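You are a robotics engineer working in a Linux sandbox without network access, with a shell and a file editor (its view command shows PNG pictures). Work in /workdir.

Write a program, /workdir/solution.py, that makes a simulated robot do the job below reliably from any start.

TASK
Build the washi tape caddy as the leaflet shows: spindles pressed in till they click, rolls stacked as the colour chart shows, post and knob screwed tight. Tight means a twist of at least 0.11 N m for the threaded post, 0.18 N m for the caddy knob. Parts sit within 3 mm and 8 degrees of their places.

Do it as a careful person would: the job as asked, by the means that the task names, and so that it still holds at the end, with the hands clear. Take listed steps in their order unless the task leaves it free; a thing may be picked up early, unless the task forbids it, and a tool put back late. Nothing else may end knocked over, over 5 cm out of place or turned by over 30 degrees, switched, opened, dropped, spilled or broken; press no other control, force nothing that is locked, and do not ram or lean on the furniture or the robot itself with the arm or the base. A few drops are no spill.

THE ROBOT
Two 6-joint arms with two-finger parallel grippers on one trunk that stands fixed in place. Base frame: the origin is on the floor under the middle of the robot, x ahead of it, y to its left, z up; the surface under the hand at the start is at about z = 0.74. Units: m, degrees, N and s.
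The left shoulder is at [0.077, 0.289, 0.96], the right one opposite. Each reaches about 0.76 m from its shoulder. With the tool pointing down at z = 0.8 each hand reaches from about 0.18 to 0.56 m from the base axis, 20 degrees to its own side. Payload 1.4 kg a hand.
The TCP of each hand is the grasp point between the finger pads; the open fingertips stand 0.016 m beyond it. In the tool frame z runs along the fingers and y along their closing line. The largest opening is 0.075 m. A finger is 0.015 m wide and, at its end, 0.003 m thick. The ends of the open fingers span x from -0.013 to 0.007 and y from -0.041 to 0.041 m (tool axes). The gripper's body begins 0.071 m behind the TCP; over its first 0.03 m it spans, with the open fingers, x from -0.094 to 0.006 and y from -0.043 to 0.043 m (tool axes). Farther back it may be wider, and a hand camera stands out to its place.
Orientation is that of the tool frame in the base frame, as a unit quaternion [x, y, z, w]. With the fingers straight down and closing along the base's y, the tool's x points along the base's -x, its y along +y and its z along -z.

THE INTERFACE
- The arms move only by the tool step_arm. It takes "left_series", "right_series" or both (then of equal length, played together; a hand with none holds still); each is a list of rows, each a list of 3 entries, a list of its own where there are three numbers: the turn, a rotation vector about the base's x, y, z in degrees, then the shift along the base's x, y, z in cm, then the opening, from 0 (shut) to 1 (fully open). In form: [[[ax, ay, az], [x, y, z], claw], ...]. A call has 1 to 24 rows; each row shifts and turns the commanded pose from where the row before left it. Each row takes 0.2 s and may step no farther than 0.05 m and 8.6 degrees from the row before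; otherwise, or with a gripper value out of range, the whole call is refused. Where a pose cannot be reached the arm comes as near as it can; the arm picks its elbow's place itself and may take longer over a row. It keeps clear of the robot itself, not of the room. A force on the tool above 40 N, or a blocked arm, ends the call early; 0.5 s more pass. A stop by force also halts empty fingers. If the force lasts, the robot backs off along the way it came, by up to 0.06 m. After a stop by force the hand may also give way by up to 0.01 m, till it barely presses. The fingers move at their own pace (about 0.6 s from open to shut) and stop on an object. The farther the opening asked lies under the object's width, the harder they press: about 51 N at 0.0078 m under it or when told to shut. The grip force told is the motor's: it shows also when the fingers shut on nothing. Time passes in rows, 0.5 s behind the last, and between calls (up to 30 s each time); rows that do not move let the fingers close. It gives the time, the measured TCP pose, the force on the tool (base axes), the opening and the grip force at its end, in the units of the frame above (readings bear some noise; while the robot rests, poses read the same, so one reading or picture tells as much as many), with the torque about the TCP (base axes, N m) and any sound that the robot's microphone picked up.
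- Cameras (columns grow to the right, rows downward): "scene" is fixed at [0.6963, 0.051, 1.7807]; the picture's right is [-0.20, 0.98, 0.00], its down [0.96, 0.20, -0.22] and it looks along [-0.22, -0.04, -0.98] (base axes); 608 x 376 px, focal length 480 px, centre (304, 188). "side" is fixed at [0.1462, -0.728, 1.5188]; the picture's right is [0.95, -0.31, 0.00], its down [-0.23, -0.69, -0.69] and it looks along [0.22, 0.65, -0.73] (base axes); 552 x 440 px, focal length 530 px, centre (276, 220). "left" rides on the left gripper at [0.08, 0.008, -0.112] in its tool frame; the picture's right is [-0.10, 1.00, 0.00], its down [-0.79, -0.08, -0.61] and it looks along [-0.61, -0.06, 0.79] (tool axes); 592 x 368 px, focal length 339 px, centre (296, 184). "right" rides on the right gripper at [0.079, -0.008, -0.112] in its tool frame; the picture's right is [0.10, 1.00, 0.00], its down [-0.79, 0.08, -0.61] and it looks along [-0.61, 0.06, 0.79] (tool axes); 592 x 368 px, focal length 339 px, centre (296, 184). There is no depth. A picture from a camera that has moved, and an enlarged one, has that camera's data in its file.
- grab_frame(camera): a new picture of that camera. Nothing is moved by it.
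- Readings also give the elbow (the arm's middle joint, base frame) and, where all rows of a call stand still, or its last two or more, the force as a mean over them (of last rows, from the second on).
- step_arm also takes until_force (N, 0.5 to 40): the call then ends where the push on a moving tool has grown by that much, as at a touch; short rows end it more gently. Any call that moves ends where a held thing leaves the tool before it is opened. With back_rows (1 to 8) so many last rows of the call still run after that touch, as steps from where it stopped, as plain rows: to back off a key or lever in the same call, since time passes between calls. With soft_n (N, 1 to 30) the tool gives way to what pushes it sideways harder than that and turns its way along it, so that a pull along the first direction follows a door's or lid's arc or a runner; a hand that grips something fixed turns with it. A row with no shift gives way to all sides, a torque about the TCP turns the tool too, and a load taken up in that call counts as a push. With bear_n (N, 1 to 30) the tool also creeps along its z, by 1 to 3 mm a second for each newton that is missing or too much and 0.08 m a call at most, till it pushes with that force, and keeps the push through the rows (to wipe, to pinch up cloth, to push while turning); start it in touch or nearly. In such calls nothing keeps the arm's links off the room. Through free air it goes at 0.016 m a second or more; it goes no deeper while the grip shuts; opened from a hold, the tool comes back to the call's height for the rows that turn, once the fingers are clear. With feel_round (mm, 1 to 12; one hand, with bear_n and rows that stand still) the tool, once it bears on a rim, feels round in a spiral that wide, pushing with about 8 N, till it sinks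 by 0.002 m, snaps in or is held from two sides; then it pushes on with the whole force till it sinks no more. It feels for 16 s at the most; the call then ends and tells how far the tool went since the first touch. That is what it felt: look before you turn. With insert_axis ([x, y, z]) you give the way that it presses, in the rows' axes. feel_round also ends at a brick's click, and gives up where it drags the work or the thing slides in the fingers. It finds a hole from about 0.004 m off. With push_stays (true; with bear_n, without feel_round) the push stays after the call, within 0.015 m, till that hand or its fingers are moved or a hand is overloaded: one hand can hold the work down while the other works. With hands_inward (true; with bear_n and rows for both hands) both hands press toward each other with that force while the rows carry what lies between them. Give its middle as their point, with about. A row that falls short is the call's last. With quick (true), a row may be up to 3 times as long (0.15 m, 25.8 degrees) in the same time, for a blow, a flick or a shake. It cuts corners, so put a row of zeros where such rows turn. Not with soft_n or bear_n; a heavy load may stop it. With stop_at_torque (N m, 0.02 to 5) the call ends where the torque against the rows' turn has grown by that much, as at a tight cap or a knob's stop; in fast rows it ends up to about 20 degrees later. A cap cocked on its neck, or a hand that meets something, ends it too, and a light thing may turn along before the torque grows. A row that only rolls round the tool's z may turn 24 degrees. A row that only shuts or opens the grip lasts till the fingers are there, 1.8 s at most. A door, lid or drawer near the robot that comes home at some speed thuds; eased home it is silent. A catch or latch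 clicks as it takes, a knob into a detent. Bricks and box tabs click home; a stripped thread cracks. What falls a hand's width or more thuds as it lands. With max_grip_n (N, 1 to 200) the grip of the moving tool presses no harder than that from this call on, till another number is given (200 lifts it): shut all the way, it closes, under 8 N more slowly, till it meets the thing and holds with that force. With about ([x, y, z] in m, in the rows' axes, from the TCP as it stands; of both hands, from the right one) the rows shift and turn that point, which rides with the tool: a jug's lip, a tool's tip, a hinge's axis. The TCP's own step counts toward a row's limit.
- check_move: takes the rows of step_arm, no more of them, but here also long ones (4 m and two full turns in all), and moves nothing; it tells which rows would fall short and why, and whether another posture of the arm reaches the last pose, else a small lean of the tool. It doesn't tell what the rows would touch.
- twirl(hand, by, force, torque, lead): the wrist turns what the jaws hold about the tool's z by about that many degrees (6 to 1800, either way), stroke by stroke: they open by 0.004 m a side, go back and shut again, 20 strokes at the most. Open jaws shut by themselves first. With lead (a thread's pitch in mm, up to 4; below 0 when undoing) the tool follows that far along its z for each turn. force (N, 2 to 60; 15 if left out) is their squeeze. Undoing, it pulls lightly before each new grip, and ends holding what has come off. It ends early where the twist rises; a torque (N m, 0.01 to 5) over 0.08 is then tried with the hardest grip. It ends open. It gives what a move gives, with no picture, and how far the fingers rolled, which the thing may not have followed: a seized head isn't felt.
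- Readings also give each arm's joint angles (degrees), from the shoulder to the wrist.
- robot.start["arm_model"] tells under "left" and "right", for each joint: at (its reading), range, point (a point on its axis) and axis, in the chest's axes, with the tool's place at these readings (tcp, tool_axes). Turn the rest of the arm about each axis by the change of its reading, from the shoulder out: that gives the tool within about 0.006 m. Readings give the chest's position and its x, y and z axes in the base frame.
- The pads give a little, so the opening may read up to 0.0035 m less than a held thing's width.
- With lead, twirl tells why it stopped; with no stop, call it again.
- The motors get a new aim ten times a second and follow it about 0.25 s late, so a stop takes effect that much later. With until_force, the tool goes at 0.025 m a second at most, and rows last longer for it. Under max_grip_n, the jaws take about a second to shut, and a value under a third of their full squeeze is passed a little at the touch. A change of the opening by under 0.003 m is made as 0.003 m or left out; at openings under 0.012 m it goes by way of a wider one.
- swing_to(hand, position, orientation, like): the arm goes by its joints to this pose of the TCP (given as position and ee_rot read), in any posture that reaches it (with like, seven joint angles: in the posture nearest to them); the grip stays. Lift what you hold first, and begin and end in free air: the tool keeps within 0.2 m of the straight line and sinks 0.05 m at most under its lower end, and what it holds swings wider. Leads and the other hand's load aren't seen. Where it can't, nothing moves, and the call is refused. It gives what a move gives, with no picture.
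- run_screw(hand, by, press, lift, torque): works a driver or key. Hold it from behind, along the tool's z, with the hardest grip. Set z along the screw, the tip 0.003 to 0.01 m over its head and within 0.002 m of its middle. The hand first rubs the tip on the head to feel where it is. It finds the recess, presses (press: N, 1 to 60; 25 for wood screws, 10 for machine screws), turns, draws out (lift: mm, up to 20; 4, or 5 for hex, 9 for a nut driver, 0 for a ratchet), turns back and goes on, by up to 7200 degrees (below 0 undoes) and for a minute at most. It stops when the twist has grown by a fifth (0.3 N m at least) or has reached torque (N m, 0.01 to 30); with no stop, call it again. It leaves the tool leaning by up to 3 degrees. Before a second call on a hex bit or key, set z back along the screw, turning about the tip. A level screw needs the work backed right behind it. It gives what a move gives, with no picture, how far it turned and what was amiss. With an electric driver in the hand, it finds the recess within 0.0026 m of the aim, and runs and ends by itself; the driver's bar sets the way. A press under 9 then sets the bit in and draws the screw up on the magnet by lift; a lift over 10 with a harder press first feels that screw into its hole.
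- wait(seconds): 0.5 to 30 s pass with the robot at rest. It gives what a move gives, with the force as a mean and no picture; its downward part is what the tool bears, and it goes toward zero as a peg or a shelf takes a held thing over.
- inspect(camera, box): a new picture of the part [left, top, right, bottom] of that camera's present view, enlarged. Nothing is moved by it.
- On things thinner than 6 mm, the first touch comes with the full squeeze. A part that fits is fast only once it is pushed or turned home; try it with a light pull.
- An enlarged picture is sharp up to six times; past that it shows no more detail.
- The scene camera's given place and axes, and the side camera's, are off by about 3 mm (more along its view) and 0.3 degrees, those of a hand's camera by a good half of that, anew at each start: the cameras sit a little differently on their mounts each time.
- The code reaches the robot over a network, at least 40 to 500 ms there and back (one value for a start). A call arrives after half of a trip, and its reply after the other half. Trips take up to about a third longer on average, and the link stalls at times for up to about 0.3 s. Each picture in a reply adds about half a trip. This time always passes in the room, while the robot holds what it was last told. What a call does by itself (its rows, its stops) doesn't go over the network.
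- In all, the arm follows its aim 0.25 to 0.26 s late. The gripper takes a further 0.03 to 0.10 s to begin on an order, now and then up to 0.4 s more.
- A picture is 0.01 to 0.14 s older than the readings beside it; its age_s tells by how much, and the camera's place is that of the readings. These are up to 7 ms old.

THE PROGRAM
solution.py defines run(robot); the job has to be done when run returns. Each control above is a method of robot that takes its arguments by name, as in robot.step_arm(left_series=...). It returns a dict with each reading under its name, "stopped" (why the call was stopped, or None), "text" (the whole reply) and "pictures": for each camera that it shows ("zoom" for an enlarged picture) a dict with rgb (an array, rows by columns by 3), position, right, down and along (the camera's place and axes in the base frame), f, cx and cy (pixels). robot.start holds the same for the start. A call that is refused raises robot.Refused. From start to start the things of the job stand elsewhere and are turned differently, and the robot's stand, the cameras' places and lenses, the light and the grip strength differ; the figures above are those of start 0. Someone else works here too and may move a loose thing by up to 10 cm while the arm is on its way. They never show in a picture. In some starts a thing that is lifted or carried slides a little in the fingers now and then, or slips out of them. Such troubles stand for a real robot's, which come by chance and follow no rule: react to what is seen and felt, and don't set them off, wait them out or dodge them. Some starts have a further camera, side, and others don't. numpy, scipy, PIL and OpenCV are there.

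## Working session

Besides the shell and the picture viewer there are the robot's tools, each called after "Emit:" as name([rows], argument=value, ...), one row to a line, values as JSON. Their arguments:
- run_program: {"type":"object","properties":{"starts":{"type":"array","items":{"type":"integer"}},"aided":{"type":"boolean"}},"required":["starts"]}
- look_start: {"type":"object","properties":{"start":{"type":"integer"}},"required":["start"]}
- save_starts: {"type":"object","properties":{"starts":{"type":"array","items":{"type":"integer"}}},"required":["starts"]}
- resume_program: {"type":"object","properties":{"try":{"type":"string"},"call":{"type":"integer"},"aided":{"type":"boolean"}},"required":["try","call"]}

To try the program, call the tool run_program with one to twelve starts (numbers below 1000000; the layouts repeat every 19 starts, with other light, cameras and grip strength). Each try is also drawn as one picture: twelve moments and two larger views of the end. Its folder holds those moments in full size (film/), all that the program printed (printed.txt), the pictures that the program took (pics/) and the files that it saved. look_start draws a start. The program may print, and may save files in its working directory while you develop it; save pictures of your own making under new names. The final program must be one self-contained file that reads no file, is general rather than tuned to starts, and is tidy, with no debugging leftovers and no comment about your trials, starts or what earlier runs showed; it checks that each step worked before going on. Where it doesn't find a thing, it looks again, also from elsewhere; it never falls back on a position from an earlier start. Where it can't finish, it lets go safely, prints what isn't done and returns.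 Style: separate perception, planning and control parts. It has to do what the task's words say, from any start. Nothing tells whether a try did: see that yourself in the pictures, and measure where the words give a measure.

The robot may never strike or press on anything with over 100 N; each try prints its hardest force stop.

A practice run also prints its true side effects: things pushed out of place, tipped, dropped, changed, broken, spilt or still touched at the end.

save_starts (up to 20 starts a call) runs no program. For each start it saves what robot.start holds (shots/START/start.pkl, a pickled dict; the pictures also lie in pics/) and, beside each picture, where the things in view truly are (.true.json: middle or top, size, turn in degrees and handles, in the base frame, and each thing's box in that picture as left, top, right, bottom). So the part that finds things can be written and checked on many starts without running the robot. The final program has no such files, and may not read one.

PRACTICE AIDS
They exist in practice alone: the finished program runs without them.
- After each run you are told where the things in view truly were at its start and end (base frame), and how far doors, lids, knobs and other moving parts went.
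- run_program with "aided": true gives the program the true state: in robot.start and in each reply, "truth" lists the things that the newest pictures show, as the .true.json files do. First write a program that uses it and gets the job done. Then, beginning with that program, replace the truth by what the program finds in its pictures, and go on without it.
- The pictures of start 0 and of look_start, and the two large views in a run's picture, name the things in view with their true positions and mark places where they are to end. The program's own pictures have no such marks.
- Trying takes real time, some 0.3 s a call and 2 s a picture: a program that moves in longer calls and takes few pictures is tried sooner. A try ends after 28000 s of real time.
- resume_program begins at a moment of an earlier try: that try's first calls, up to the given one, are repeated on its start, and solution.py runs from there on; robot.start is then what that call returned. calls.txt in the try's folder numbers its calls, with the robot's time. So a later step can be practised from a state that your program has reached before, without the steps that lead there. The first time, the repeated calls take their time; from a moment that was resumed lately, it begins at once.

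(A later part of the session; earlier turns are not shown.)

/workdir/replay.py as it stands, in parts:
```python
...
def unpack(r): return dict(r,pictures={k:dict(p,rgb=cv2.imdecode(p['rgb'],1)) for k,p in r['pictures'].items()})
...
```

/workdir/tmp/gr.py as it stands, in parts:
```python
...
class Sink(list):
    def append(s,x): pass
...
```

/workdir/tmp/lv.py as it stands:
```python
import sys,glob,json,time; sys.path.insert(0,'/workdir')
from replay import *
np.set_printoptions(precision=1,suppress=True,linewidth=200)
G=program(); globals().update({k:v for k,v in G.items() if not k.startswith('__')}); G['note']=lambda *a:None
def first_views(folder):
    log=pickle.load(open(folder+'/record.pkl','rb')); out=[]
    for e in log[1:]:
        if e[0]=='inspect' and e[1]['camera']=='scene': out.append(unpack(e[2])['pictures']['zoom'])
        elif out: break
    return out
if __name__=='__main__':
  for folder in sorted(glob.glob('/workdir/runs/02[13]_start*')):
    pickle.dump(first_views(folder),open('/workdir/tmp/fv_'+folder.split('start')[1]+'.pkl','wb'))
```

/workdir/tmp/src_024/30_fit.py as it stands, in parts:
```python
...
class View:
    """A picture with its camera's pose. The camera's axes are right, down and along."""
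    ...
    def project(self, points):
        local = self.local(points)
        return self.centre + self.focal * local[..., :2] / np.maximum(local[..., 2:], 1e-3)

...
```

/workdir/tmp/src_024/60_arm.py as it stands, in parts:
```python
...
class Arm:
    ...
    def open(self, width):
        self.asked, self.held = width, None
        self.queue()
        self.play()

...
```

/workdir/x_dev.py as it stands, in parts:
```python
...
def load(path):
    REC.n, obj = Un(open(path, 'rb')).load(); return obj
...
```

Emit:
run_program(starts=[60,64,65,94,67,68,69,71,72,73])

```text
start 60: the program ran to its end; ended at 1534 s after 777 calls; force stops 0; side effects: none; picture: runs/025_start60/film.png
truly, at the start (base frame, m): black washi roll middle [0.411, 0.182, 0.756], turned 148.0 degrees; brown washi roll middle [0.44, 0.074, 0.756], turned 99.0 degrees; grey washi roll middle [0.306, -0.442, 0.747], turned -55.0 degrees; white washi roll middle [0.5, -0.441, 0.753], turned -166.0 degrees; red washi roll middle [0.339, 0.068, 0.753], turned 77.0 degrees; orange washi roll middle [0.338, 0.139, 0.753], turned 171.0 degrees; yellow washi roll middle [0.538, 0.225, 0.756], turned 179.0 degrees; pink washi roll middle [0.29, -0.271, 0.747], turned 89.0 degrees; purple washi roll middle [0.29, -0.169, 0.747], turned 57.0 degrees; blue washi roll middle [0.289, -0.051, 0.747], turned 59.0 degrees; teal washi roll middle [0.553, 0.088, 0.756], turned -85.0 degrees; green washi roll middle [0.291, 0.226, 0.747], turned 87.0 degrees; three-armed plate middle [0.589, -0.32, 0.761], turned -90.0 degrees; threaded post middle [0.61, -0.205, 0.79], turned 90.0 degrees; spindle middle [0.444, 0.273, 0.76], turned -6.0 degrees; spindle middle [0.501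, 0.128, 0.76], turned -115.0 degrees
truly, at the end (base frame, m): black washi roll middle [0.584, -0.069, 0.774], turned 98.0 degrees; brown washi roll middle [0.584, -0.07, 0.789], turned 109.0 degrees; grey washi roll middle [0.584, -0.071, 0.804], turned 24.0 degrees; white washi roll middle [0.583, -0.07, 0.819], turned -55.0 degrees; red washi roll middle [0.517, -0.03, 0.774], turned -144.0 degrees; orange washi roll middle [0.517, -0.03, 0.789], turned 108.0 degrees; yellow washi roll middle [0.517, -0.031, 0.804], turned 104.0 degrees; pink washi roll middle [0.517, -0.029, 0.819], turned -72.0 degrees; purple washi roll middle [0.516, -0.109, 0.774], turned -116.0 degrees; blue washi roll middle [0.517, -0.109, 0.789], turned -122.0 degrees; teal washi roll middle [0.516, -0.107, 0.804], turned -15.0 degrees; green washi roll middle [0.516, -0.107, 0.819], turned 93.0 degrees; three-armed plate middle [0.549, -0.069, 0.837], turned -90.0 degrees; threaded post middle [0.538, -0.069, 0.808], turned 110.0 degrees; spindle middle [0.515, -0.03, 0.799], turned 161.0 degrees; spindle middle [0.515, -0.108, 0.799], turned 70.0 degrees
drops {'post': 'lift', 'right spindle': 'lift', 'yellow roll': 'lift', 'grey roll': 'travel', 'plate': 'lift', 'knob': 'travel'}
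post: the post has slipped out
right spindle: the spindle has slipped out
grey roll: the grey roll has slipped out
yellow roll: the yellow roll has slipped out
plate: the plate has slipped out
knob: the knob has slipped out
The caddy is built.
t 1534.3 exceptions 0
calls 777 cpu 203

start 64: the program ran to its end; ended at 1585 s after 745 calls; force stops 0; side effects: none; picture: runs/025_start64/film.png
truly, at the start (base frame, m): black washi roll middle [0.551, 0.43, 0.756], turned -37.0 degrees; brown washi roll middle [0.338, -0.266, 0.753], turned -9.0 degrees; grey washi roll middle [0.292, -0.203, 0.747], turned 107.0 degrees; white washi roll middle [0.468, -0.269, 0.756], turned 101.0 degrees; red washi roll middle [0.532, 0.324, 0.756], turned 170.0 degrees; orange washi roll middle [0.298, 0.034, 0.747], turned -67.0 degrees; yellow washi roll middle [0.391, 0.408, 0.756], turned 174.0 degrees; pink washi roll middle [0.46, -0.048, 0.756], turned 119.0 degrees; purple washi roll middle [0.46, -0.172, 0.756], turned -89.0 degrees; blue washi roll middle [0.38, -0.169, 0.756], turned -8.0 degrees; teal washi roll middle [0.297, 0.146, 0.747], turned -132.0 degrees; green washi roll middle [0.301, 0.374, 0.747], turned 19.0 degrees; three-armed plate middle [0.589, -0.17, 0.761], turned -90.0 degrees; threaded post middle [0.61, -0.055, 0.79], turned 90.0 degrees; spindle middle [0.617, 0.42, 0.76], turned -136.0 degrees; spindle middle [0.309, 0.279, 0.751], turned -33.0 degrees
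truly, at the end (base frame, m): black washi roll middle [0.592, 0.085, 0.774], turned -23.0 degrees; brown washi roll middle [0.59, 0.084, 0.789], turned 26.0 degrees; grey washi roll middle [0.591, 0.086, 0.804], turned 171.0 degrees; white washi roll middle [0.592, 0.085, 0.819], turned 155.0 degrees; red washi roll middle [0.521, 0.118, 0.774], turned 157.0 degrees; orange washi roll middle [0.522, 0.119, 0.789], turned -7.0 degrees; yellow washi roll middle [0.521, 0.119, 0.804], turned 90.0 degrees; pink washi roll middle [0.521, 0.119, 0.819], turned 134.0 degrees; purple washi roll middle [0.528, 0.042, 0.774], turned -12.0 degrees; blue washi roll middle [0.528, 0.042, 0.789], turned 72.0 degrees; teal washi roll middle [0.528, 0.043, 0.804], turned -48.0 degrees; green washi roll middle [0.528, 0.042, 0.819], turned -31.0 degrees; three-armed plate middle [0.557, 0.083, 0.837], turned -85.0 degrees; threaded post middle [0.545, 0.082, 0.808], turned 85.0 degrees; spindle middle [0.59, 0.086, 0.799], turned 27.0 degrees; spindle middle [0.52, 0.119, 0.799], turned 15.0 degrees
drops {'post': 'lift', 'left spindle': 'travel', 'green roll': 'travel', 'plate': 'lift', 'knob': 'travel'}
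post: the post has slipped out
left spindle: the spindle has slipped out
green roll: the green roll has slipped out
plate: the plate has slipped out
knob: the knob has slipped out
The caddy is built.
t 1584.5 exceptions 0
calls 745 cpu 190

start 65: the program ran to its end; ended at 1987 s after 814 calls; force stops 0; side effects: none; picture: runs/025_start65/film.png
truly, at the start (base frame, m): black washi roll middle [0.665, 0.294, 0.755], turned -124.0 degrees; brown washi roll middle [0.535, -0.198, 0.756], turned 149.0 degrees; grey washi roll middle [0.358, -0.277, 0.747], turned 175.0 degrees; white washi roll middle [0.484, -0.427, 0.756], turned -7.0 degrees; red washi roll middle [0.587, 0.064, 0.756], turned -165.0 degrees; orange washi roll middle [0.363, -0.035, 0.747], turned 7.0 degrees; yellow washi roll middle [0.488, 0.282, 0.756], turned -24.0 degrees; pink washi roll middle [0.362, -0.124, 0.747], turned 134.0 degrees; purple washi roll middle [0.467, -0.222, 0.756], turned -159.0 degrees; blue washi roll middle [0.386, -0.35, 0.753], turned -99.0 degrees; teal washi roll middle [0.507, 0.049, 0.756], turned 149.0 degrees; green washi roll middle [0.344, 0.042, 0.747], turned -49.0 degrees; three-armed plate middle [0.639, -0.32, 0.761], turned -90.0 degrees; threaded post middle [0.66, -0.205, 0.79], turned 90.0 degrees; spindle middle [0.547, 0.223, 0.76], turned -2.0 degrees; spindle middle [0.571, 0.16, 0.76], turned -133.0 degrees
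truly, at the end (base frame, m): black washi roll middle [0.665, 0.295, 0.755], turned -123.0 degrees; brown washi roll middle [0.535, -0.198, 0.756], turned 149.0 degrees; grey washi roll middle [0.358, -0.277, 0.747], turned 175.0 degrees; white washi roll middle [0.484, -0.427, 0.756], turned -7.0 degrees; red washi roll middle [0.587, 0.064, 0.756], turned -165.0 degrees; orange washi roll middle [0.363, -0.035, 0.747], turned 7.0 degrees; yellow washi roll middle [0.488, 0.282, 0.756], turned -24.0 degrees; pink washi roll middle [0.362, -0.124, 0.747], turned 134.0 degrees; purple washi roll middle [0.467, -0.222, 0.756], turned -159.0 degrees; blue washi roll middle [0.386, -0.35, 0.753], turned -98.0 degrees; teal washi roll middle [0.507, 0.049, 0.756], turned 149.0 degrees; green washi roll middle [0.344, 0.042, 0.747], turned -49.0 degrees; three-armed plate middle [0.639, -0.32, 0.761], turned -90.0 degrees; threaded post middle [0.591, -0.066, 0.808], turned 106.0 degrees; spindle middle [0.567, -0.027, 0.799], turned -84.0 degrees; spindle middle [0.636, -0.064, 0.799], turned -120.0 degrees
drops {'post': 'travel', 'back spindle': 'travel', 'blue roll': 'travel', 'knob': 'travel'}
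post: the post has slipped out
back spindle: the spindle has slipped out
right spindle: the right spindle is not found
right spindle: the right spindle is not found
right spindle: the right spindle is not found
right spindle: the right spindle is not found
right spindle: the right spindle is not found
right spindle: the right spindle is not found
right spindle: the right spindle is not found
right spindle: the right spindle is not found
right spindle: the right spindle is not found
Stopped: the right spindle has failed 9 times.
Not done: right spindle, black roll, brown roll, grey roll, white roll, red roll, orange roll, yellow roll, pink roll, purple roll, blue roll, teal roll, green roll, plate, knob.
t 1986.8 exceptions 0
calls 814 cpu 398

start 94: the program ran to its end; ended at 1608 s after 891 calls; force stops 0; side effects: none; picture: runs/025_start94/film.png
truly, at the start (base frame, m): black washi roll middle [0.26, 0.278, 0.756], turned 107.0 degrees; brown washi roll middle [0.423, -0.198, 0.756], turned -159.0 degrees; grey washi roll middle [0.26, -0.44, 0.753], turned 30.0 degrees; white washi roll middle [0.399, -0.378, 0.756], turned 76.0 degrees; orange washi roll middle [0.431, 0.134, 0.756], turned 135.0 degrees; yellow washi roll middle [0.436, 0.234, 0.756], turned -67.0 degrees; pink washi roll middle [0.333, -0.182, 0.756], turned -114.0 degrees; purple washi roll middle [0.217, -0.259, 0.747], turned -124.0 degrees; blue washi roll middle [0.321, -0.261, 0.756], turned 100.0 degrees; green washi roll middle [0.31, 0.063, 0.756], turned 3.0 degrees; three-armed plate middle [0.489, -0.32, 0.761], turned -90.0 degrees; threaded post middle [0.51, -0.205, 0.79], turned 90.0 degrees; spindle middle [0.355, 0.275, 0.76], turned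 -115.0 degrees; spindle middle [0.452, 0.066, 0.76], turned -80.0 degrees; spindle middle [0.362, 0.067, 0.76], turned 62.0 degrees; caddy knob middle [0.191, -0.062, 0.757], turned -75.0 degrees
truly, at the end (base frame, m): black washi roll middle [0.487, -0.067, 0.774], turned -85.0 degrees; brown washi roll middle [0.487, -0.065, 0.789], turned -101.0 degrees; grey washi roll middle [0.487, -0.065, 0.804], turned 96.0 degrees; white washi roll middle [0.488, -0.065, 0.819], turned -37.0 degrees; orange washi roll middle [0.422, -0.024, 0.789], turned -46.0 degrees; yellow washi roll middle [0.421, -0.023, 0.804], turned 87.0 degrees; pink washi roll middle [0.422, -0.023, 0.819], turned -146.0 degrees; purple washi roll middle [0.418, -0.101, 0.774], turned 179.0 degrees; blue washi roll middle [0.418, -0.101, 0.789], turned -45.0 degrees; teal washi roll middle [0.418, -0.101, 0.804], turned -1.0 degrees; green washi roll middle [0.418, -0.101, 0.819], turned 140.0 degrees; three-armed plate middle [0.437, -0.054, 0.837], turned 27.0 degrees; threaded post middle [0.442, -0.065, 0.808], turned 111.0 degrees; spindle middle [0.417, -0.102, 0.799], turned -118.0 degrees; spindle middle [0.487, -0.067, 0.799], turned -38.0 degrees; spindle middle [0.421, -0.025, 0.799], turned 18.0 degrees
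drops {'post': 'travel', 'left spindle': 'lift', 'yellow roll': 'lift', 'black roll': 'lift', 'plate': 'lift', 'knob': 'lift'}
post: the post has slipped out
left spindle: the spindle has slipped out
black roll: the black roll has slipped out
yellow roll: the yellow roll has slipped out
plate: the plate has slipped out
knob: the knob has slipped out
The caddy is built.
t 1608.2 exceptions 0
calls 891 cpu 254

start 67: the program ran to its end; ended at 2452 s after 810 calls; force stops 0; side effects: spindle on the floor; picture: runs/025_start67/film.png
truly, at the start (base frame, m): black washi roll middle [0.402, 0.28, 0.756], turned -91.0 degrees; brown washi roll middle [0.433, -0.227, 0.756], turned -45.0 degrees; grey washi roll middle [0.367, -0.283, 0.756], turned 67.0 degrees; white washi roll middle [0.404, -0.38, 0.756], turned -10.0 degrees; red washi roll middle [0.251, -0.021, 0.747], turned 176.0 degrees; orange washi roll middle [0.311, 0.122, 0.756], turned 8.0 degrees; yellow washi roll middle [0.519, 0.25, 0.756], turned 88.0 degrees; pink washi roll middle [0.243, -0.348, 0.747], turned 57.0 degrees; purple washi roll middle [0.273, -0.099, 0.747], turned 137.0 degrees; blue washi roll middle [0.348, -0.443, 0.753], turned -100.0 degrees; teal washi roll middle [0.253, 0.221, 0.747], turned 111.0 degrees; green washi roll middle [0.237, 0.082, 0.747], turned -34.0 degrees; three-armed plate middle [0.539, -0.32, 0.761], turned -90.0 degrees; threaded post middle [0.56, -0.205, 0.79], turned 90.0 degrees; spindle middle [0.342, 0.269, 0.76], turned 5.0 degrees; spindle middle [0.468, 0.076, 0.76], turned -17.0 degrees
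truly, at the end (base frame, m): black washi roll middle [0.403, 0.281, 0.756], turned -90.0 degrees; brown washi roll middle [0.433, -0.227, 0.756], turned -45.0 degrees; grey washi roll middle [0.367, -0.283, 0.756], turned 67.0 degrees; white washi roll middle [0.404, -0.38, 0.756], turned -10.0 degrees; red washi roll middle [0.251, -0.021, 0.747], turned 176.0 degrees; orange washi roll middle [0.311, 0.122, 0.756], turned 8.0 degrees; yellow washi roll middle [0.519, 0.25, 0.756], turned 88.0 degrees; pink washi roll middle [0.243, -0.348, 0.747], turned 57.0 degrees; purple washi roll middle [0.273, -0.099, 0.747], turned 137.0 degrees; blue washi roll middle [0.348, -0.443, 0.753], turned -100.0 degrees; teal washi roll middle [0.253, 0.221, 0.747], turned 111.0 degrees; green washi roll middle [0.237, 0.082, 0.747], turned -34.0 degrees; three-armed plate middle [0.539, -0.32, 0.761], turned -90.0 degrees; threaded post middle [0.499, -0.065, 0.808], turned 89.0 degrees; spindle middle [0.148, 0.357, 0.012], turned -174.0 degrees; spindle middle [0.485, -0.022, 0.799], turned 65.0 degrees
drops {'post': 'travel', 'back spindle': 'travel', 'grey roll': 'travel', 'red roll': 'lift', 'plate': 'travel', 'knob': 'lift'}
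post: the post has slipped out
back spindle: the spindle has slipped out
right spindle: the right spindle is not found
right spindle: the right spindle is not found
right spindle: the right spindle is not found
right spindle: the right spindle is not found
right spindle: the right spindle is not found
right spindle: the right spindle is not found
right spindle: the right spindle is not found
right spindle: the right spindle is not found
right spindle: the right spindle is not found
Stopped: the right spindle has failed 9 times.
Not done: right spindle, black roll, brown roll, grey roll, white roll, red roll, orange roll, yellow roll, pink roll, purple roll, blue roll, teal roll, green roll, plate, knob.
t 2452.2 exceptions 0
calls 810 cpu 447

start 68: the program ran to its end; ended at 1759 s after 780 calls; force stops 0; side effects: none; picture: runs/025_start68/film.png
truly, at the start (base frame, m): black washi roll middle [0.628, 0.263, 0.756], turned -41.0 degrees; brown washi roll middle [0.294, -0.209, 0.747], turned 160.0 degrees; grey washi roll middle [0.438, -0.184, 0.756], turned -178.0 degrees; white washi roll middle [0.518, -0.44, 0.753], turned 159.0 degrees; red washi roll middle [0.513, 0.128, 0.756], turned -14.0 degrees; orange washi roll middle [0.32, 0.065, 0.747], turned -101.0 degrees; yellow washi roll middle [0.484, 0.228, 0.756], turned 29.0 degrees; pink washi roll middle [0.401, -0.439, 0.754], turned -161.0 degrees; purple washi roll middle [0.318, -0.295, 0.747], turned 155.0 degrees; blue washi roll middle [0.391, -0.302, 0.756], turned -22.0 degrees; teal washi roll middle [0.328, 0.303, 0.747], turned 124.0 degrees; green washi roll middle [0.408, 0.056, 0.756], turned 99.0 degrees; three-armed plate middle [0.589, -0.32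, 0.761], turned -90.0 degrees; threaded post middle [0.61, -0.205, 0.79], turned 90.0 degrees; spindle middle [0.543, 0.203, 0.76], turned -82.0 degrees; spindle middle [0.605, 0.026, 0.76], turned -23.0 degrees
truly, at the end (base frame, m): black washi roll middle [0.597, -0.062, 0.774], turned -142.0 degrees; brown washi roll middle [0.596, -0.061, 0.789], turned 87.0 degrees; grey washi roll middle [0.596, -0.062, 0.804], turned 137.0 degrees; white washi roll middle [0.597, -0.063, 0.819], turned -84.0 degrees; red washi roll middle [0.524, -0.032, 0.774], turned -36.0 degrees; orange washi roll middle [0.525, -0.034, 0.789], turned -96.0 degrees; yellow washi roll middle [0.525, -0.033, 0.804], turned 26.0 degrees; pink washi roll middle [0.525, -0.032, 0.819], turned 16.0 degrees; purple washi roll middle [0.534, -0.109, 0.774], turned 101.0 degrees; blue washi roll middle [0.535, -0.11, 0.789], turned -56.0 degrees; teal washi roll middle [0.535, -0.11, 0.804], turned 160.0 degrees; green washi roll middle [0.535, -0.11, 0.819], turned 70.0 degrees; three-armed plate middle [0.562, -0.067, 0.837], turned -83.0 degrees; threaded post middle [0.551, -0.069, 0.808], turned -52.0 degrees; spindle middle [0.595, -0.063, 0.799], turned 60.0 degrees; spindle middle [0.524, -0.033, 0.799], turned -161.0 degrees
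drops {'post': 'travel', 'green roll': 'lift', 'plate': 'lift', 'knob': 'lift'}
post: the post has slipped out
green roll: the green roll has slipped out
plate: the plate has slipped out
knob: the knob has slipped out
The caddy is built.
t 1759.1 exceptions 0
calls 780 cpu 244

start 69: the program ran to its end; ended at 2029 s after 1003 calls; force stops 0; side effects: none; picture: runs/025_start69/film.png
truly, at the start (base frame, m): black washi roll middle [0.596, 0.286, 0.756], turned -64.0 degrees; brown washi roll middle [0.297, -0.194, 0.747], turned 137.0 degrees; grey washi roll middle [0.325, -0.444, 0.747], turned 168.0 degrees; white washi roll middle [0.465, -0.35, 0.756], turned -129.0 degrees; red washi roll middle [0.497, 0.091, 0.756], turned -170.0 degrees; orange washi roll middle [0.353, 0.143, 0.756], turned -116.0 degrees; yellow washi roll middle [0.392, 0.22, 0.756], turned -26.0 degrees; pink washi roll middle [0.299, -0.087, 0.747], turned 109.0 degrees; purple washi roll middle [0.297, -0.315, 0.747], turned 151.0 degrees; blue washi roll middle [0.567, -0.429, 0.756], turned 29.0 degrees; teal washi roll middle [0.343, 0.059, 0.754], turned -22.0 degrees; green washi roll middle [0.562, 0.143, 0.756], turned 95.0 degrees; three-armed plate middle [0.589, -0.32, 0.761], turned -90.0 degrees; threaded post middle [0.61, -0.205, 0.79], turned 90.0 degrees; spindle middle [0.449, 0.27, 0.76], turned 33.0 degrees; spindle middle [0.529, 0.034, 0.76], turned -75.0 degrees
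truly, at the end (base frame, m): black washi roll middle [0.583, -0.064, 0.774], turned -32.0 degrees; brown washi roll middle [0.583, -0.064, 0.789], turned 60.0 degrees; grey washi roll middle [0.583, -0.063, 0.804], turned -82.0 degrees; white washi roll middle [0.584, -0.066, 0.819], turned -76.0 degrees; red washi roll middle [0.512, -0.032, 0.774], turned 103.0 degrees; orange washi roll middle [0.514, -0.03, 0.789], turned -172.0 degrees; yellow washi roll middle [0.514, -0.03, 0.804], turned 28.0 degrees; pink washi roll middle [0.514, -0.031, 0.819], turned 32.0 degrees; purple washi roll middle [0.519, -0.108, 0.774], turned 115.0 degrees; blue washi roll middle [0.575, -0.378, 0.766], turned 42.0 degrees; teal washi roll middle [0.343, 0.059, 0.754], turned -21.0 degrees; green washi roll middle [0.562, 0.143, 0.756], turned 95.0 degrees; three-armed plate middle [0.589, -0.32, 0.761], turned -90.0 degrees; threaded post middle [0.538, -0.068, 0.808], turned 114.0 degrees; spindle middle [0.513, -0.03, 0.799], turned 83.0 degrees; spindle middle [0.518, -0.108, 0.799], turned -130.0 degrees
drops {'left spindle': 'lift', 'blue roll': 'travel', 'red roll': 'lift', 'plate': 'travel', 'knob': 'lift'}
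left spindle: the spindle has slipped out
red roll: the red roll has slipped out
blue roll: the blue roll has slipped out
blue roll: the blue roll is not found
blue roll: the blue roll is not found
blue roll: the blue roll is not found
blue roll: the blue roll is not found
blue roll: the blue roll is not found
blue roll: the blue roll is not where it was
blue roll: the blue roll is not found
blue roll: the blue roll is not found
Stopped: the blue roll has failed 9 times.
Not done: blue roll, teal roll, green roll, plate, knob.
t 2028.8 exceptions 0
calls 1003 cpu 291

start 71: the program ran to its end; ended at 1434 s after 823 calls; force stops 0; side effects: none; picture: runs/025_start71/film.png
truly, at the start (base frame, m): black washi roll middle [0.369, 0.204, 0.756], turned 66.0 degrees; brown washi roll middle [0.5, -0.325, 0.756], turned -82.0 degrees; grey washi roll middle [0.507, -0.238, 0.756], turned 157.0 degrees; white washi roll middle [0.421, -0.47, 0.756], turned 149.0 degrees; red washi roll middle [0.559, 0.126, 0.756], turned -163.0 degrees; orange washi roll middle [0.482, 0.018, 0.756], turned -95.0 degrees; yellow washi roll middle [0.532, 0.205, 0.756], turned 10.0 degrees; pink washi roll middle [0.292, -0.201, 0.747], turned 137.0 degrees; purple washi roll middle [0.287, -0.463, 0.747], turned 8.0 degrees; blue washi roll middle [0.308, -0.38, 0.747], turned -74.0 degrees; teal washi roll middle [0.297, -0.105, 0.747], turned 114.0 degrees; green washi roll middle [0.307, 0.034, 0.747], turned -51.0 degrees; three-armed plate middle [0.589, -0.37, 0.761], turned -90.0 degrees; threaded post middle [0.61, -0.255, 0.79], turned 90.0 degrees; spindle middle [0.629, 0.224, 0.76], turned -19.0 degrees; spindle middle [0.404, 0.031,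 0.76], turned -4.0 degrees
truly, at the end (base frame, m): black washi roll middle [0.591, -0.118, 0.774], turned 13.0 degrees; brown washi roll middle [0.59, -0.118, 0.789], turned 0.0 degrees; grey washi roll middle [0.591, -0.118, 0.804], turned -111.0 degrees; white washi roll middle [0.591, -0.118, 0.819], turned -118.0 degrees; red washi roll middle [0.522, -0.084, 0.774], turned 139.0 degrees; orange washi roll middle [0.523, -0.083, 0.789], turned 95.0 degrees; yellow washi roll middle [0.523, -0.083, 0.804], turned -17.0 degrees; pink washi roll middle [0.523, -0.083, 0.819], turned 107.0 degrees; purple washi roll middle [0.525, -0.16, 0.774], turned -100.0 degrees; blue washi roll middle [0.526, -0.16, 0.789], turned -82.0 degrees; teal washi roll middle [0.526, -0.161, 0.804], turned 34.0 degrees; green washi roll middle [0.526, -0.16, 0.819], turned -100.0 degrees; three-armed plate middle [0.557, -0.12, 0.837], turned -88.0 degrees; threaded post middle [0.545, -0.121, 0.808], turned 107.0 degrees; spindle middle [0.524, -0.161, 0.799], turned -55.0 degrees; spindle middle [0.59, -0.119, 0.799], turned -140.0 degrees
drops {'post': 'travel', 'black roll': 'travel', 'grey roll': 'lift', 'plate': 'travel', 'knob': 'lift'}
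post: the post has slipped out
black roll: the black roll has slipped out
grey roll: the grey roll has slipped out
orange roll: the orange roll is not where it was
plate: the plate has slipped out
plate: the plate is not where it was
knob: the knob has slipped out
The caddy is built.
t 1433.9 exceptions 0
calls 823 cpu 211

start 72: the program ran to its end; ended at 1326 s after 664 calls; force stops 0; side effects: none; picture: runs/025_start72/film.png
truly, at the start (base frame, m): black washi roll middle [0.272, 0.456, 0.752], turned -107.0 degrees; brown washi roll middle [0.387, -0.122, 0.756], turned 46.0 degrees; grey washi roll middle [0.487, -0.271, 0.756], turned 5.0 degrees; white washi roll middle [0.384, -0.274, 0.756], turned 18.0 degrees; red washi roll middle [0.202, 0.172, 0.747], turned -19.0 degrees; orange washi roll middle [0.434, 0.277, 0.756], turned -164.0 degrees; yellow washi roll middle [0.45, 0.452, 0.753], turned 130.0 degrees; pink washi roll middle [0.207, -0.185, 0.747], turned 6.0 degrees; purple washi roll middle [0.205, -0.01, 0.747], turned 40.0 degrees; blue washi roll middle [0.271, -0.072, 0.756], turned 172.0 degrees; teal washi roll middle [0.192, 0.095, 0.747], turned 76.0 degrees; green washi roll middle [0.32, 0.296, 0.756], turned 87.0 degrees; three-armed plate middle [0.489, -0.17, 0.761], turned -90.0 degrees; threaded post middle [0.51, -0.055, 0.79], turned 90.0 degrees; spindle middle [0.51, 0.35, 0.793], turned 90.0 degrees; spindle middle [0.26, 0.271, 0.76], turned 42.0 degrees
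truly, at the end (base frame, m): black washi roll middle [0.488, 0.081, 0.774], turned 140.0 degrees; brown washi roll middle [0.488, 0.079, 0.789], turned 83.0 degrees; grey washi roll middle [0.489, 0.082, 0.804], turned 133.0 degrees; white washi roll middle [0.488, 0.081, 0.819], turned 165.0 degrees; red washi roll middle [0.424, 0.122, 0.774], turned 98.0 degrees; orange washi roll middle [0.425, 0.123, 0.789], turned -158.0 degrees; yellow washi roll middle [0.424, 0.122, 0.804], turned -64.0 degrees; pink washi roll middle [0.425, 0.123, 0.819], turned 42.0 degrees; purple washi roll middle [0.42, 0.045, 0.774], turned -114.0 degrees; blue washi roll middle [0.421, 0.045, 0.789], turned -173.0 degrees; teal washi roll middle [0.421, 0.045, 0.804], turned -97.0 degrees; green washi roll middle [0.421, 0.045, 0.819], turned -146.0 degrees; three-armed plate middle [0.455, 0.082, 0.837], turned -93.0 degrees; threaded post middle [0.444, 0.083, 0.808], turned 67.0 degrees; spindle middle [0.489, 0.081, 0.799], turned 66.0 degrees; spindle middle [0.419, 0.046, 0.799], turned 147.0 degrees
drops {'back spindle': 'lift', 'grey roll': 'lift', 'knob': 'lift'}
back spindle: the spindle has slipped out
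grey roll: the grey roll has slipped out
knob: the knob has slipped out
The caddy is built.
t 1326.0 exceptions 0
calls 664 cpu 173

start 73: the program ran to its end; ended at 1606 s after 943 calls; force stops 0; side effects: none; picture: runs/025_start73/film.png
truly, at the start (base frame, m): black washi roll middle [0.479, 0.286, 0.756], turned 143.0 degrees; brown washi roll middle [0.36, -0.333, 0.756], turned -88.0 degrees; grey washi roll middle [0.437, -0.307, 0.756], turned 130.0 degrees; white washi roll middle [0.44, -0.421, 0.756], turned 166.0 degrees; red washi roll middle [0.418, 0.104, 0.756], turned -85.0 degrees; orange washi roll middle [0.303, 0.296, 0.753], turned 45.0 degrees; yellow washi roll middle [0.38, 0.226, 0.756], turned 113.0 degrees; pink washi roll middle [0.247, -0.183, 0.747], turned 102.0 degrees; purple washi roll middle [0.319, -0.419, 0.756], turned -100.0 degrees; blue washi roll middle [0.262, -0.342, 0.747], turned -129.0 degrees; teal washi roll middle [0.25, 0.205, 0.747], turned 20.0 degrees; green washi roll middle [0.251, 0.049, 0.747], turned 86.0 degrees; three-armed plate middle [0.539, -0.32, 0.761], turned -90.0 degrees; threaded post middle [0.56, -0.205, 0.79], turned 90.0 degrees; spindle middle [0.565, 0.262, 0.76], turned 164.0 degrees; spindle middle [0.518, 0.13, 0.76], turned 74.0 degrees
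truly, at the end (base frame, m): black washi roll middle [0.497, -0.077, 0.774], turned 88.0 degrees; brown washi roll middle [0.499, -0.077, 0.789], turned -83.0 degrees; grey washi roll middle [0.497, -0.077, 0.804], turned 146.0 degrees; white washi roll middle [0.497, -0.077, 0.819], turned -178.0 degrees; red washi roll middle [0.444, -0.021, 0.774], turned -80.0 degrees; orange washi roll middle [0.442, -0.023, 0.789], turned 170.0 degrees; yellow washi roll middle [0.442, -0.023, 0.804], turned -91.0 degrees; pink washi roll middle [0.443, -0.023, 0.819], turned -62.0 degrees; purple washi roll middle [0.423, -0.098, 0.774], turned -55.0 degrees; blue washi roll middle [0.424, -0.095, 0.789], turned 106.0 degrees; teal washi roll middle [0.422, -0.096, 0.804], turned 34.0 degrees; green washi roll middle [0.424, -0.098, 0.819], turned -79.0 degrees; three-armed plate middle [0.465, -0.068, 0.837], turned -105.0 degrees; threaded post middle [0.455, -0.065, 0.808], turned -37.0 degrees; spindle middle [0.498, -0.077, 0.799], turned 109.0 degrees; spindle middle [0.443, -0.021, 0.799], turned 16.0 degrees
drops {'post': 'lift', 'back spindle': 'travel', 'grey roll': 'travel', 'yellow roll': 'lift', 'knob': 'travel'}
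post: the post has slipped out
back spindle: the spindle has slipped out
grey roll: the grey roll has slipped out
yellow roll: the yellow roll has slipped out
knob: the knob has slipped out
The caddy is built.
t 1606.2 exceptions 0
calls 943 cpu 213
```

```bash
cd /workdir; grep -c "slipped out" runs/01[58]_start*/notes.txt runs/021_start*/notes.txt | grep -v ":0"; grep -h MISHAP runs/018_start*/notes.txt runs/021_start*/notes.txt | cut -d' ' -f2- | sort | uniq -c | sort -rn; grep -n "STEP\|MISHAP\|DROP\|doubted\|pick\|parts" runs/025_start65/notes.txt | cut -c1-150 | head -50
```

```text
      8 MISHAP the plate is not found
      8 MISHAP the base is not found
      2 MISHAP the plate does not go on
      2 MISHAP the orange roll is not where it was
      2 MISHAP the blue roll is not where it was
      2 MISHAP the black roll is not where it was
      2 MISHAP the base is not where it was
      1 MISHAP the teal roll does not go on
      1 MISHAP the spindle sits badly in the hand
      1 MISHAP the spindle is not where it was
      1 MISHAP the spindle is not seen in the hand
      1 MISHAP the spindle does not go on
      1 MISHAP the right hand has met something
      1 MISHAP the right arm was stopped: stopped in row 4 (right hand): the arm was blocked (forearm on something outside); the commanded pose is now the measured one
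      1 MISHAP the right arm was stopped: stopped in row 1 (right hand): the force on the tool passed its limit at 40 N (the readings are from after the stop); the commanded pose is now the measured one
      1 MISHAP the red roll is not where it was
      1 MISHAP the plate is not seen to be home
      1 MISHAP the left spindle is not seen to be home
      1 MISHAP the grey roll is not where it was
      1 MISHAP no hand can get at the spindle
      1 MISHAP no hand can get at the red roll
1:[14] doubted []
2:[14] parts 22 {'back': ['black', 'brown', 'grey', 'white'], 'left': ['red', 'orange', 'yellow', 'pink'], 'right': ['purple', 'blue', 'teal', 'green'
6:[47] STEP post 109.5
7:[52] pick post right 0.8636 sup=0.68/140 d=[-0.08  0.06 -0.    3.57  2.05  0.71] sd=[0.14 0.4  0.5  0.44 0.11 0.19]
11:[57] DROP post travel 2
12:[58] MISHAP the post has slipped out
13:[58] STEP post 131.4
15:[76] doubted []
16:[81] pick post right 0.8591 sup=0.74/142 d=[-0.06 -0.03 -0.    4.07  0.43  0.44] sd=[0.13 0.34 0.5  0.44 0.11 0.17]
84:[176] STEP back spindle 359.8
85:[179] pick spindle left 3.694 sup=0.89/182 d=[-0.11  0.05  0.33  1.77 -0.58 -0.32] sd=[0.42 0.48 0.12 0.05 0.06 0.33]
90:[184] DROP spindle travel 7
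91:[185] MISHAP the spindle has slipped out
92:[185] STEP back spindle 377.9
94:[204] doubted []
98:[252] pick spindle left 4.941 sup=0.90/148 d=[ 0.19  0.37 -1.65  0.66 -0.45 -0.04] sd=[0.46 0.33 0.09 0.27 0.14 0.31]
102:[263] pick spindle right 3.441 sup=0.73/180 d=[-0.01 -0.01 -0.11 -2.03  2.07 -0.85] sd=[0.43 0.48 0.13 0.06 0.07 0.35]
132:[288] STEP left spindle 606
133:[291] pick spindle left 4.984 sup=0.85/172 d=[ 0.3   0.08  1.03 -0.55  1.29 -0.63] sd=[0.25 0.49 0.09 0.06 0.28 0.36]
137:[304] pick spindle right 2.328 sup=0.79/158 d=[ -0.17  -0.1   -0.25 -11.27  -5.68  -0.08] sd=[0.43 0.48 0.11 0.05 0.06 0.29]
139:[306] pick spindle right 2.233 sup=0.77/180 d=[-0.08 -0.04  0.16 -0.26 -0.01  0.19] sd=[0.44 0.48 0.13 0.06 0.07 0.33]
169:[331] STEP right spindle 667.9
170:[331] MISHAP the right spindle is not found
171:[331] STEP right spindle 667.9
173:[349] doubted []
177:[393] MISHAP the right spindle is not found
178:[393] STEP right spindle 830.7
180:[408] doubted []
184:[452] MISHAP the right spindle is not found
185:[452] STEP right spindle 993.7
187:[467] doubted []
191:[511] MISHAP the right spindle is not found
192:[511] STEP right spindle 1157
194:[526] doubted []
198:[570] MISHAP the right spindle is not found
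199:[570] STEP right spindle 1319
201:[585] doubted []
205:[629] MISHAP the right spindle is not found
206:[629] STEP right spindle 1476
208:[644] doubted []
212:[688] MISHAP the right spindle is not found
213:[688] STEP right spindle 1630
215:[703] doubted []
219:[751] MISHAP the right spindle is not found
220:[751] STEP right spindle 1802
222:[765] doubted []
226:[813] MISHAP the right spindle is not found
```

View /workdir/runs/025_start65/film.png

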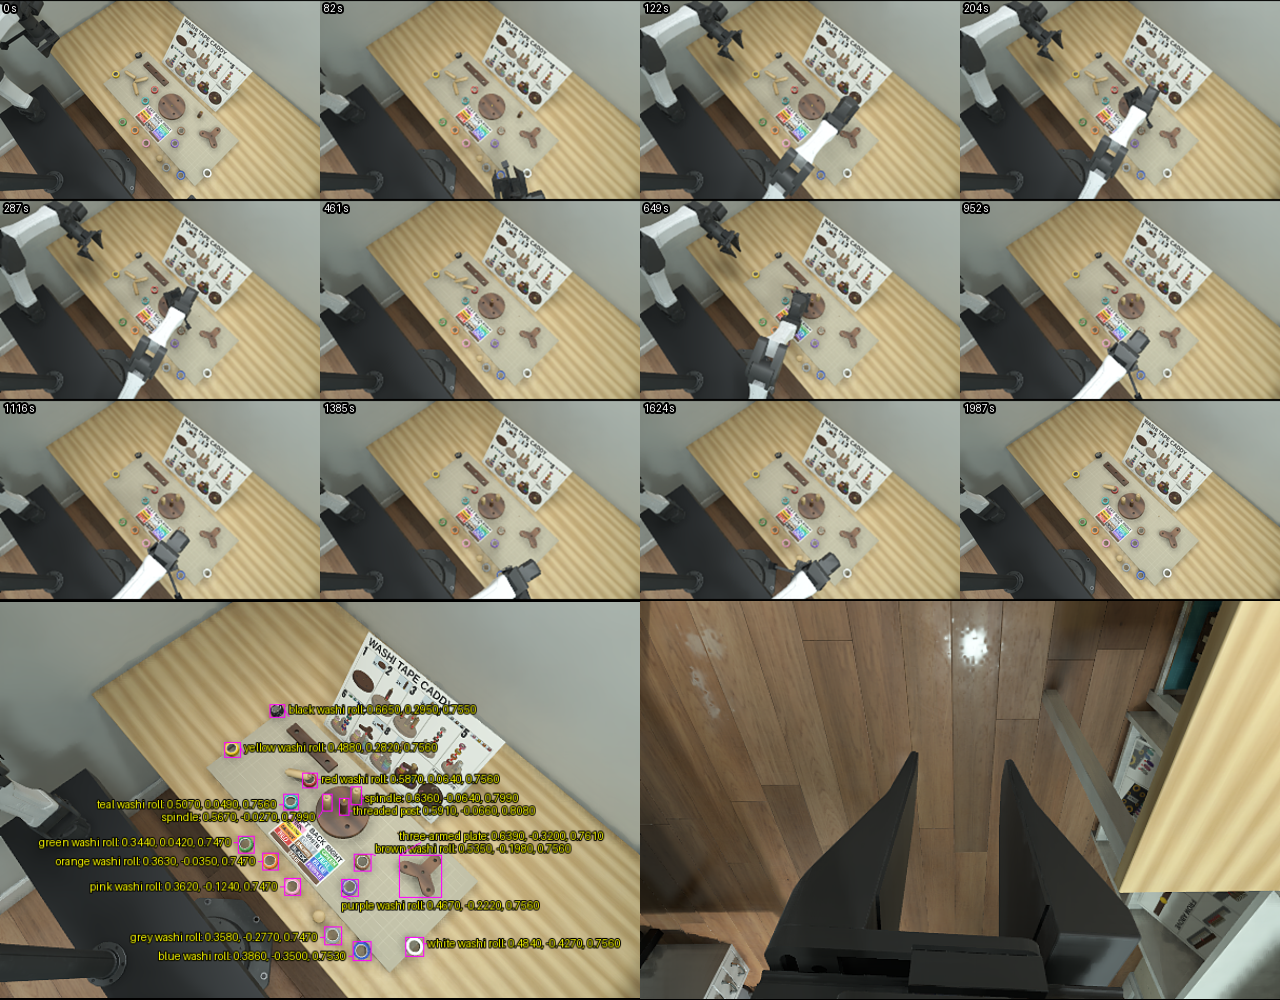

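```bash
cd /workdir/tmp; cat > zv.py <<'E'
"""zv.py run call x y z : crops of the last scene tiles before a call, round a place"""
from lv import *
def tiles(run,call):
    log=pickle.load(open(f'/workdir/runs/{run}/record.pkl','rb')); out=[]
    for e in log[1:call+1][::-1]:
        if e[0]=='inspect' and e[1]['camera']=='scene': out.append(unpack(e[2])['pictures']['zoom'])
        elif out: break
    return out[::-1]
def crop(run,call,p,half=110):
    vs=[View(t) for t in tiles(run,call)]; v=max(vs,key=lambda v:np.minimum(v.project(p),v.size-v.project(p)).min())
    c=v.project(p).astype(int)+half; im=np.pad(v.rgb,((half,half),(half,half),(0,0)))[c[1]-half:c[1]+half,c[0]-half:c[0]+half]
    return cv2.resize(im,None,fx=2.6,fy=2.6,interpolation=cv2.INTER_CUBIC)[...,::-1]
if __name__=='__main__':
    cv2.imwrite('o.png',np.hstack([crop('025_start65',349,np.array([.57,.09,.76])),crop('025_start69',int(sys.argv[1]),np.array([.575,-.378,.766]))]))
E
grep -n "MISHAP\|doubted" ../runs/025_start69/notes.txt | tail -14 | cut -c1-100; python zv.py $(grep doubted ../runs/025_start69/notes.txt | tail -1 | sed 's/^\[\([0-9]*\)\].*/\1/')
```

```text
374:[586] doubted []
378:[631] MISHAP the blue roll is not found
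381:[648] doubted []
385:[694] MISHAP the blue roll is not found
388:[712] doubted []
392:[758] MISHAP the blue roll is not found
395:[776] doubted []
399:[822] MISHAP the blue roll is not found
402:[840] doubted []
407:[879] MISHAP the blue roll is not where it was
410:[899] doubted []
414:[943] MISHAP the blue roll is not found
417:[961] doubted []
421:[1001] MISHAP the blue roll is not found
```

View /workdir/tmp/o.png

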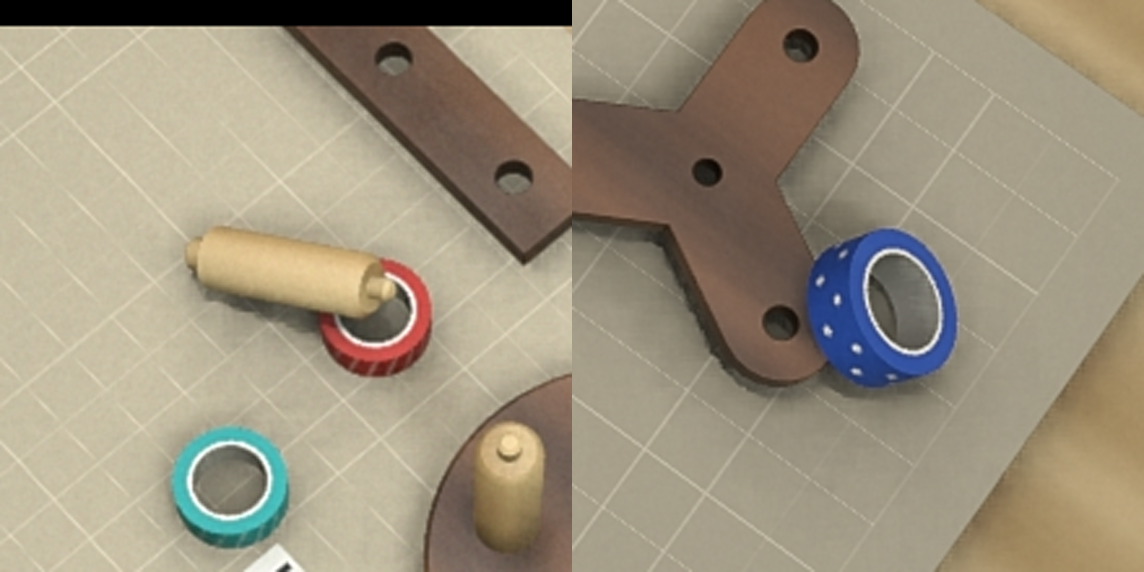

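```bash
cd /workdir/tmp; cat sv.py | tail -12; ls ../runs/025_start69/ck* | tr '\n' ' '; (python sv.py 025_start65 1 360 & python sv.py 025_start69 13 660; wait) 2>&1 | tail
```

```text
"""sv.py run ck [stop]: replays, and saves the state before each survey of recover -> tmp/surv_RUN.pkl"""
src=open('/workdir/tmp/gr.py').read(); exec(src[:src.index("out=[]; H=")].split('\n',1)[1])
out=[]; W=G['Workbench']; sv=W.survey
def survey(B,wanted):
    B.park(); n=G['REC'].n; buf=io.BytesIO(); reply,lenses=B.link.reply,B.link.lenses
    B.link.lenses=None; B.link.reply=dict(reply,pictures={}); G['Pk'](buf).dump((n,(B,None,J.steps[0]))); B.link.reply,B.link.lenses=reply,lenses
    k=R.k; r=sv(B,wanted); out.append((n,J.steps[0].name,buf.getvalue(),None,None,R.log[k+1:R.k+1])); return r
W.survey=survey
try: J.work()
except (End,Exception) as e: print(e)
except BaseException as e: print('aborted')
pickle.dump((R.log[0],out),open(f'/workdir/tmp/look_s{run}.pkl','wb')); print(run,[(o[0],o[1]) for o in out])
../runs/025_start69/ck_0.pkl ../runs/025_start69/ck_1.pkl ../runs/025_start69/ck_10.pkl ../runs/025_start69/ck_11.pkl ../runs/025_start69/ck_12.pkl ../runs/025_start69/ck_13.pkl ../runs/025_start69/ck_2.pkl ../runs/025_start69/ck_3.pkl ../runs/025_start69/ck_4.pkl ../runs/025_start69/ck_5.pkl ../runs/025_start69/ck_6.pkl ../runs/025_start69/ck_7.pkl ../runs/025_start69/ck_8.pkl ../runs/025_start69/ck_9.pkl blue roll: the blue roll has slipped out
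blue roll: the blue roll is not found
blue roll: the blue roll is not found
end of record
025_start69 [(507, 'blue roll'), (571, 'blue roll'), (633, 'blue roll')]
back spindle: the spindle has slipped out
right spindle: the right spindle is not found
end of record
025_start65 [(192, 'back spindle'), (337, 'right spindle')]
```

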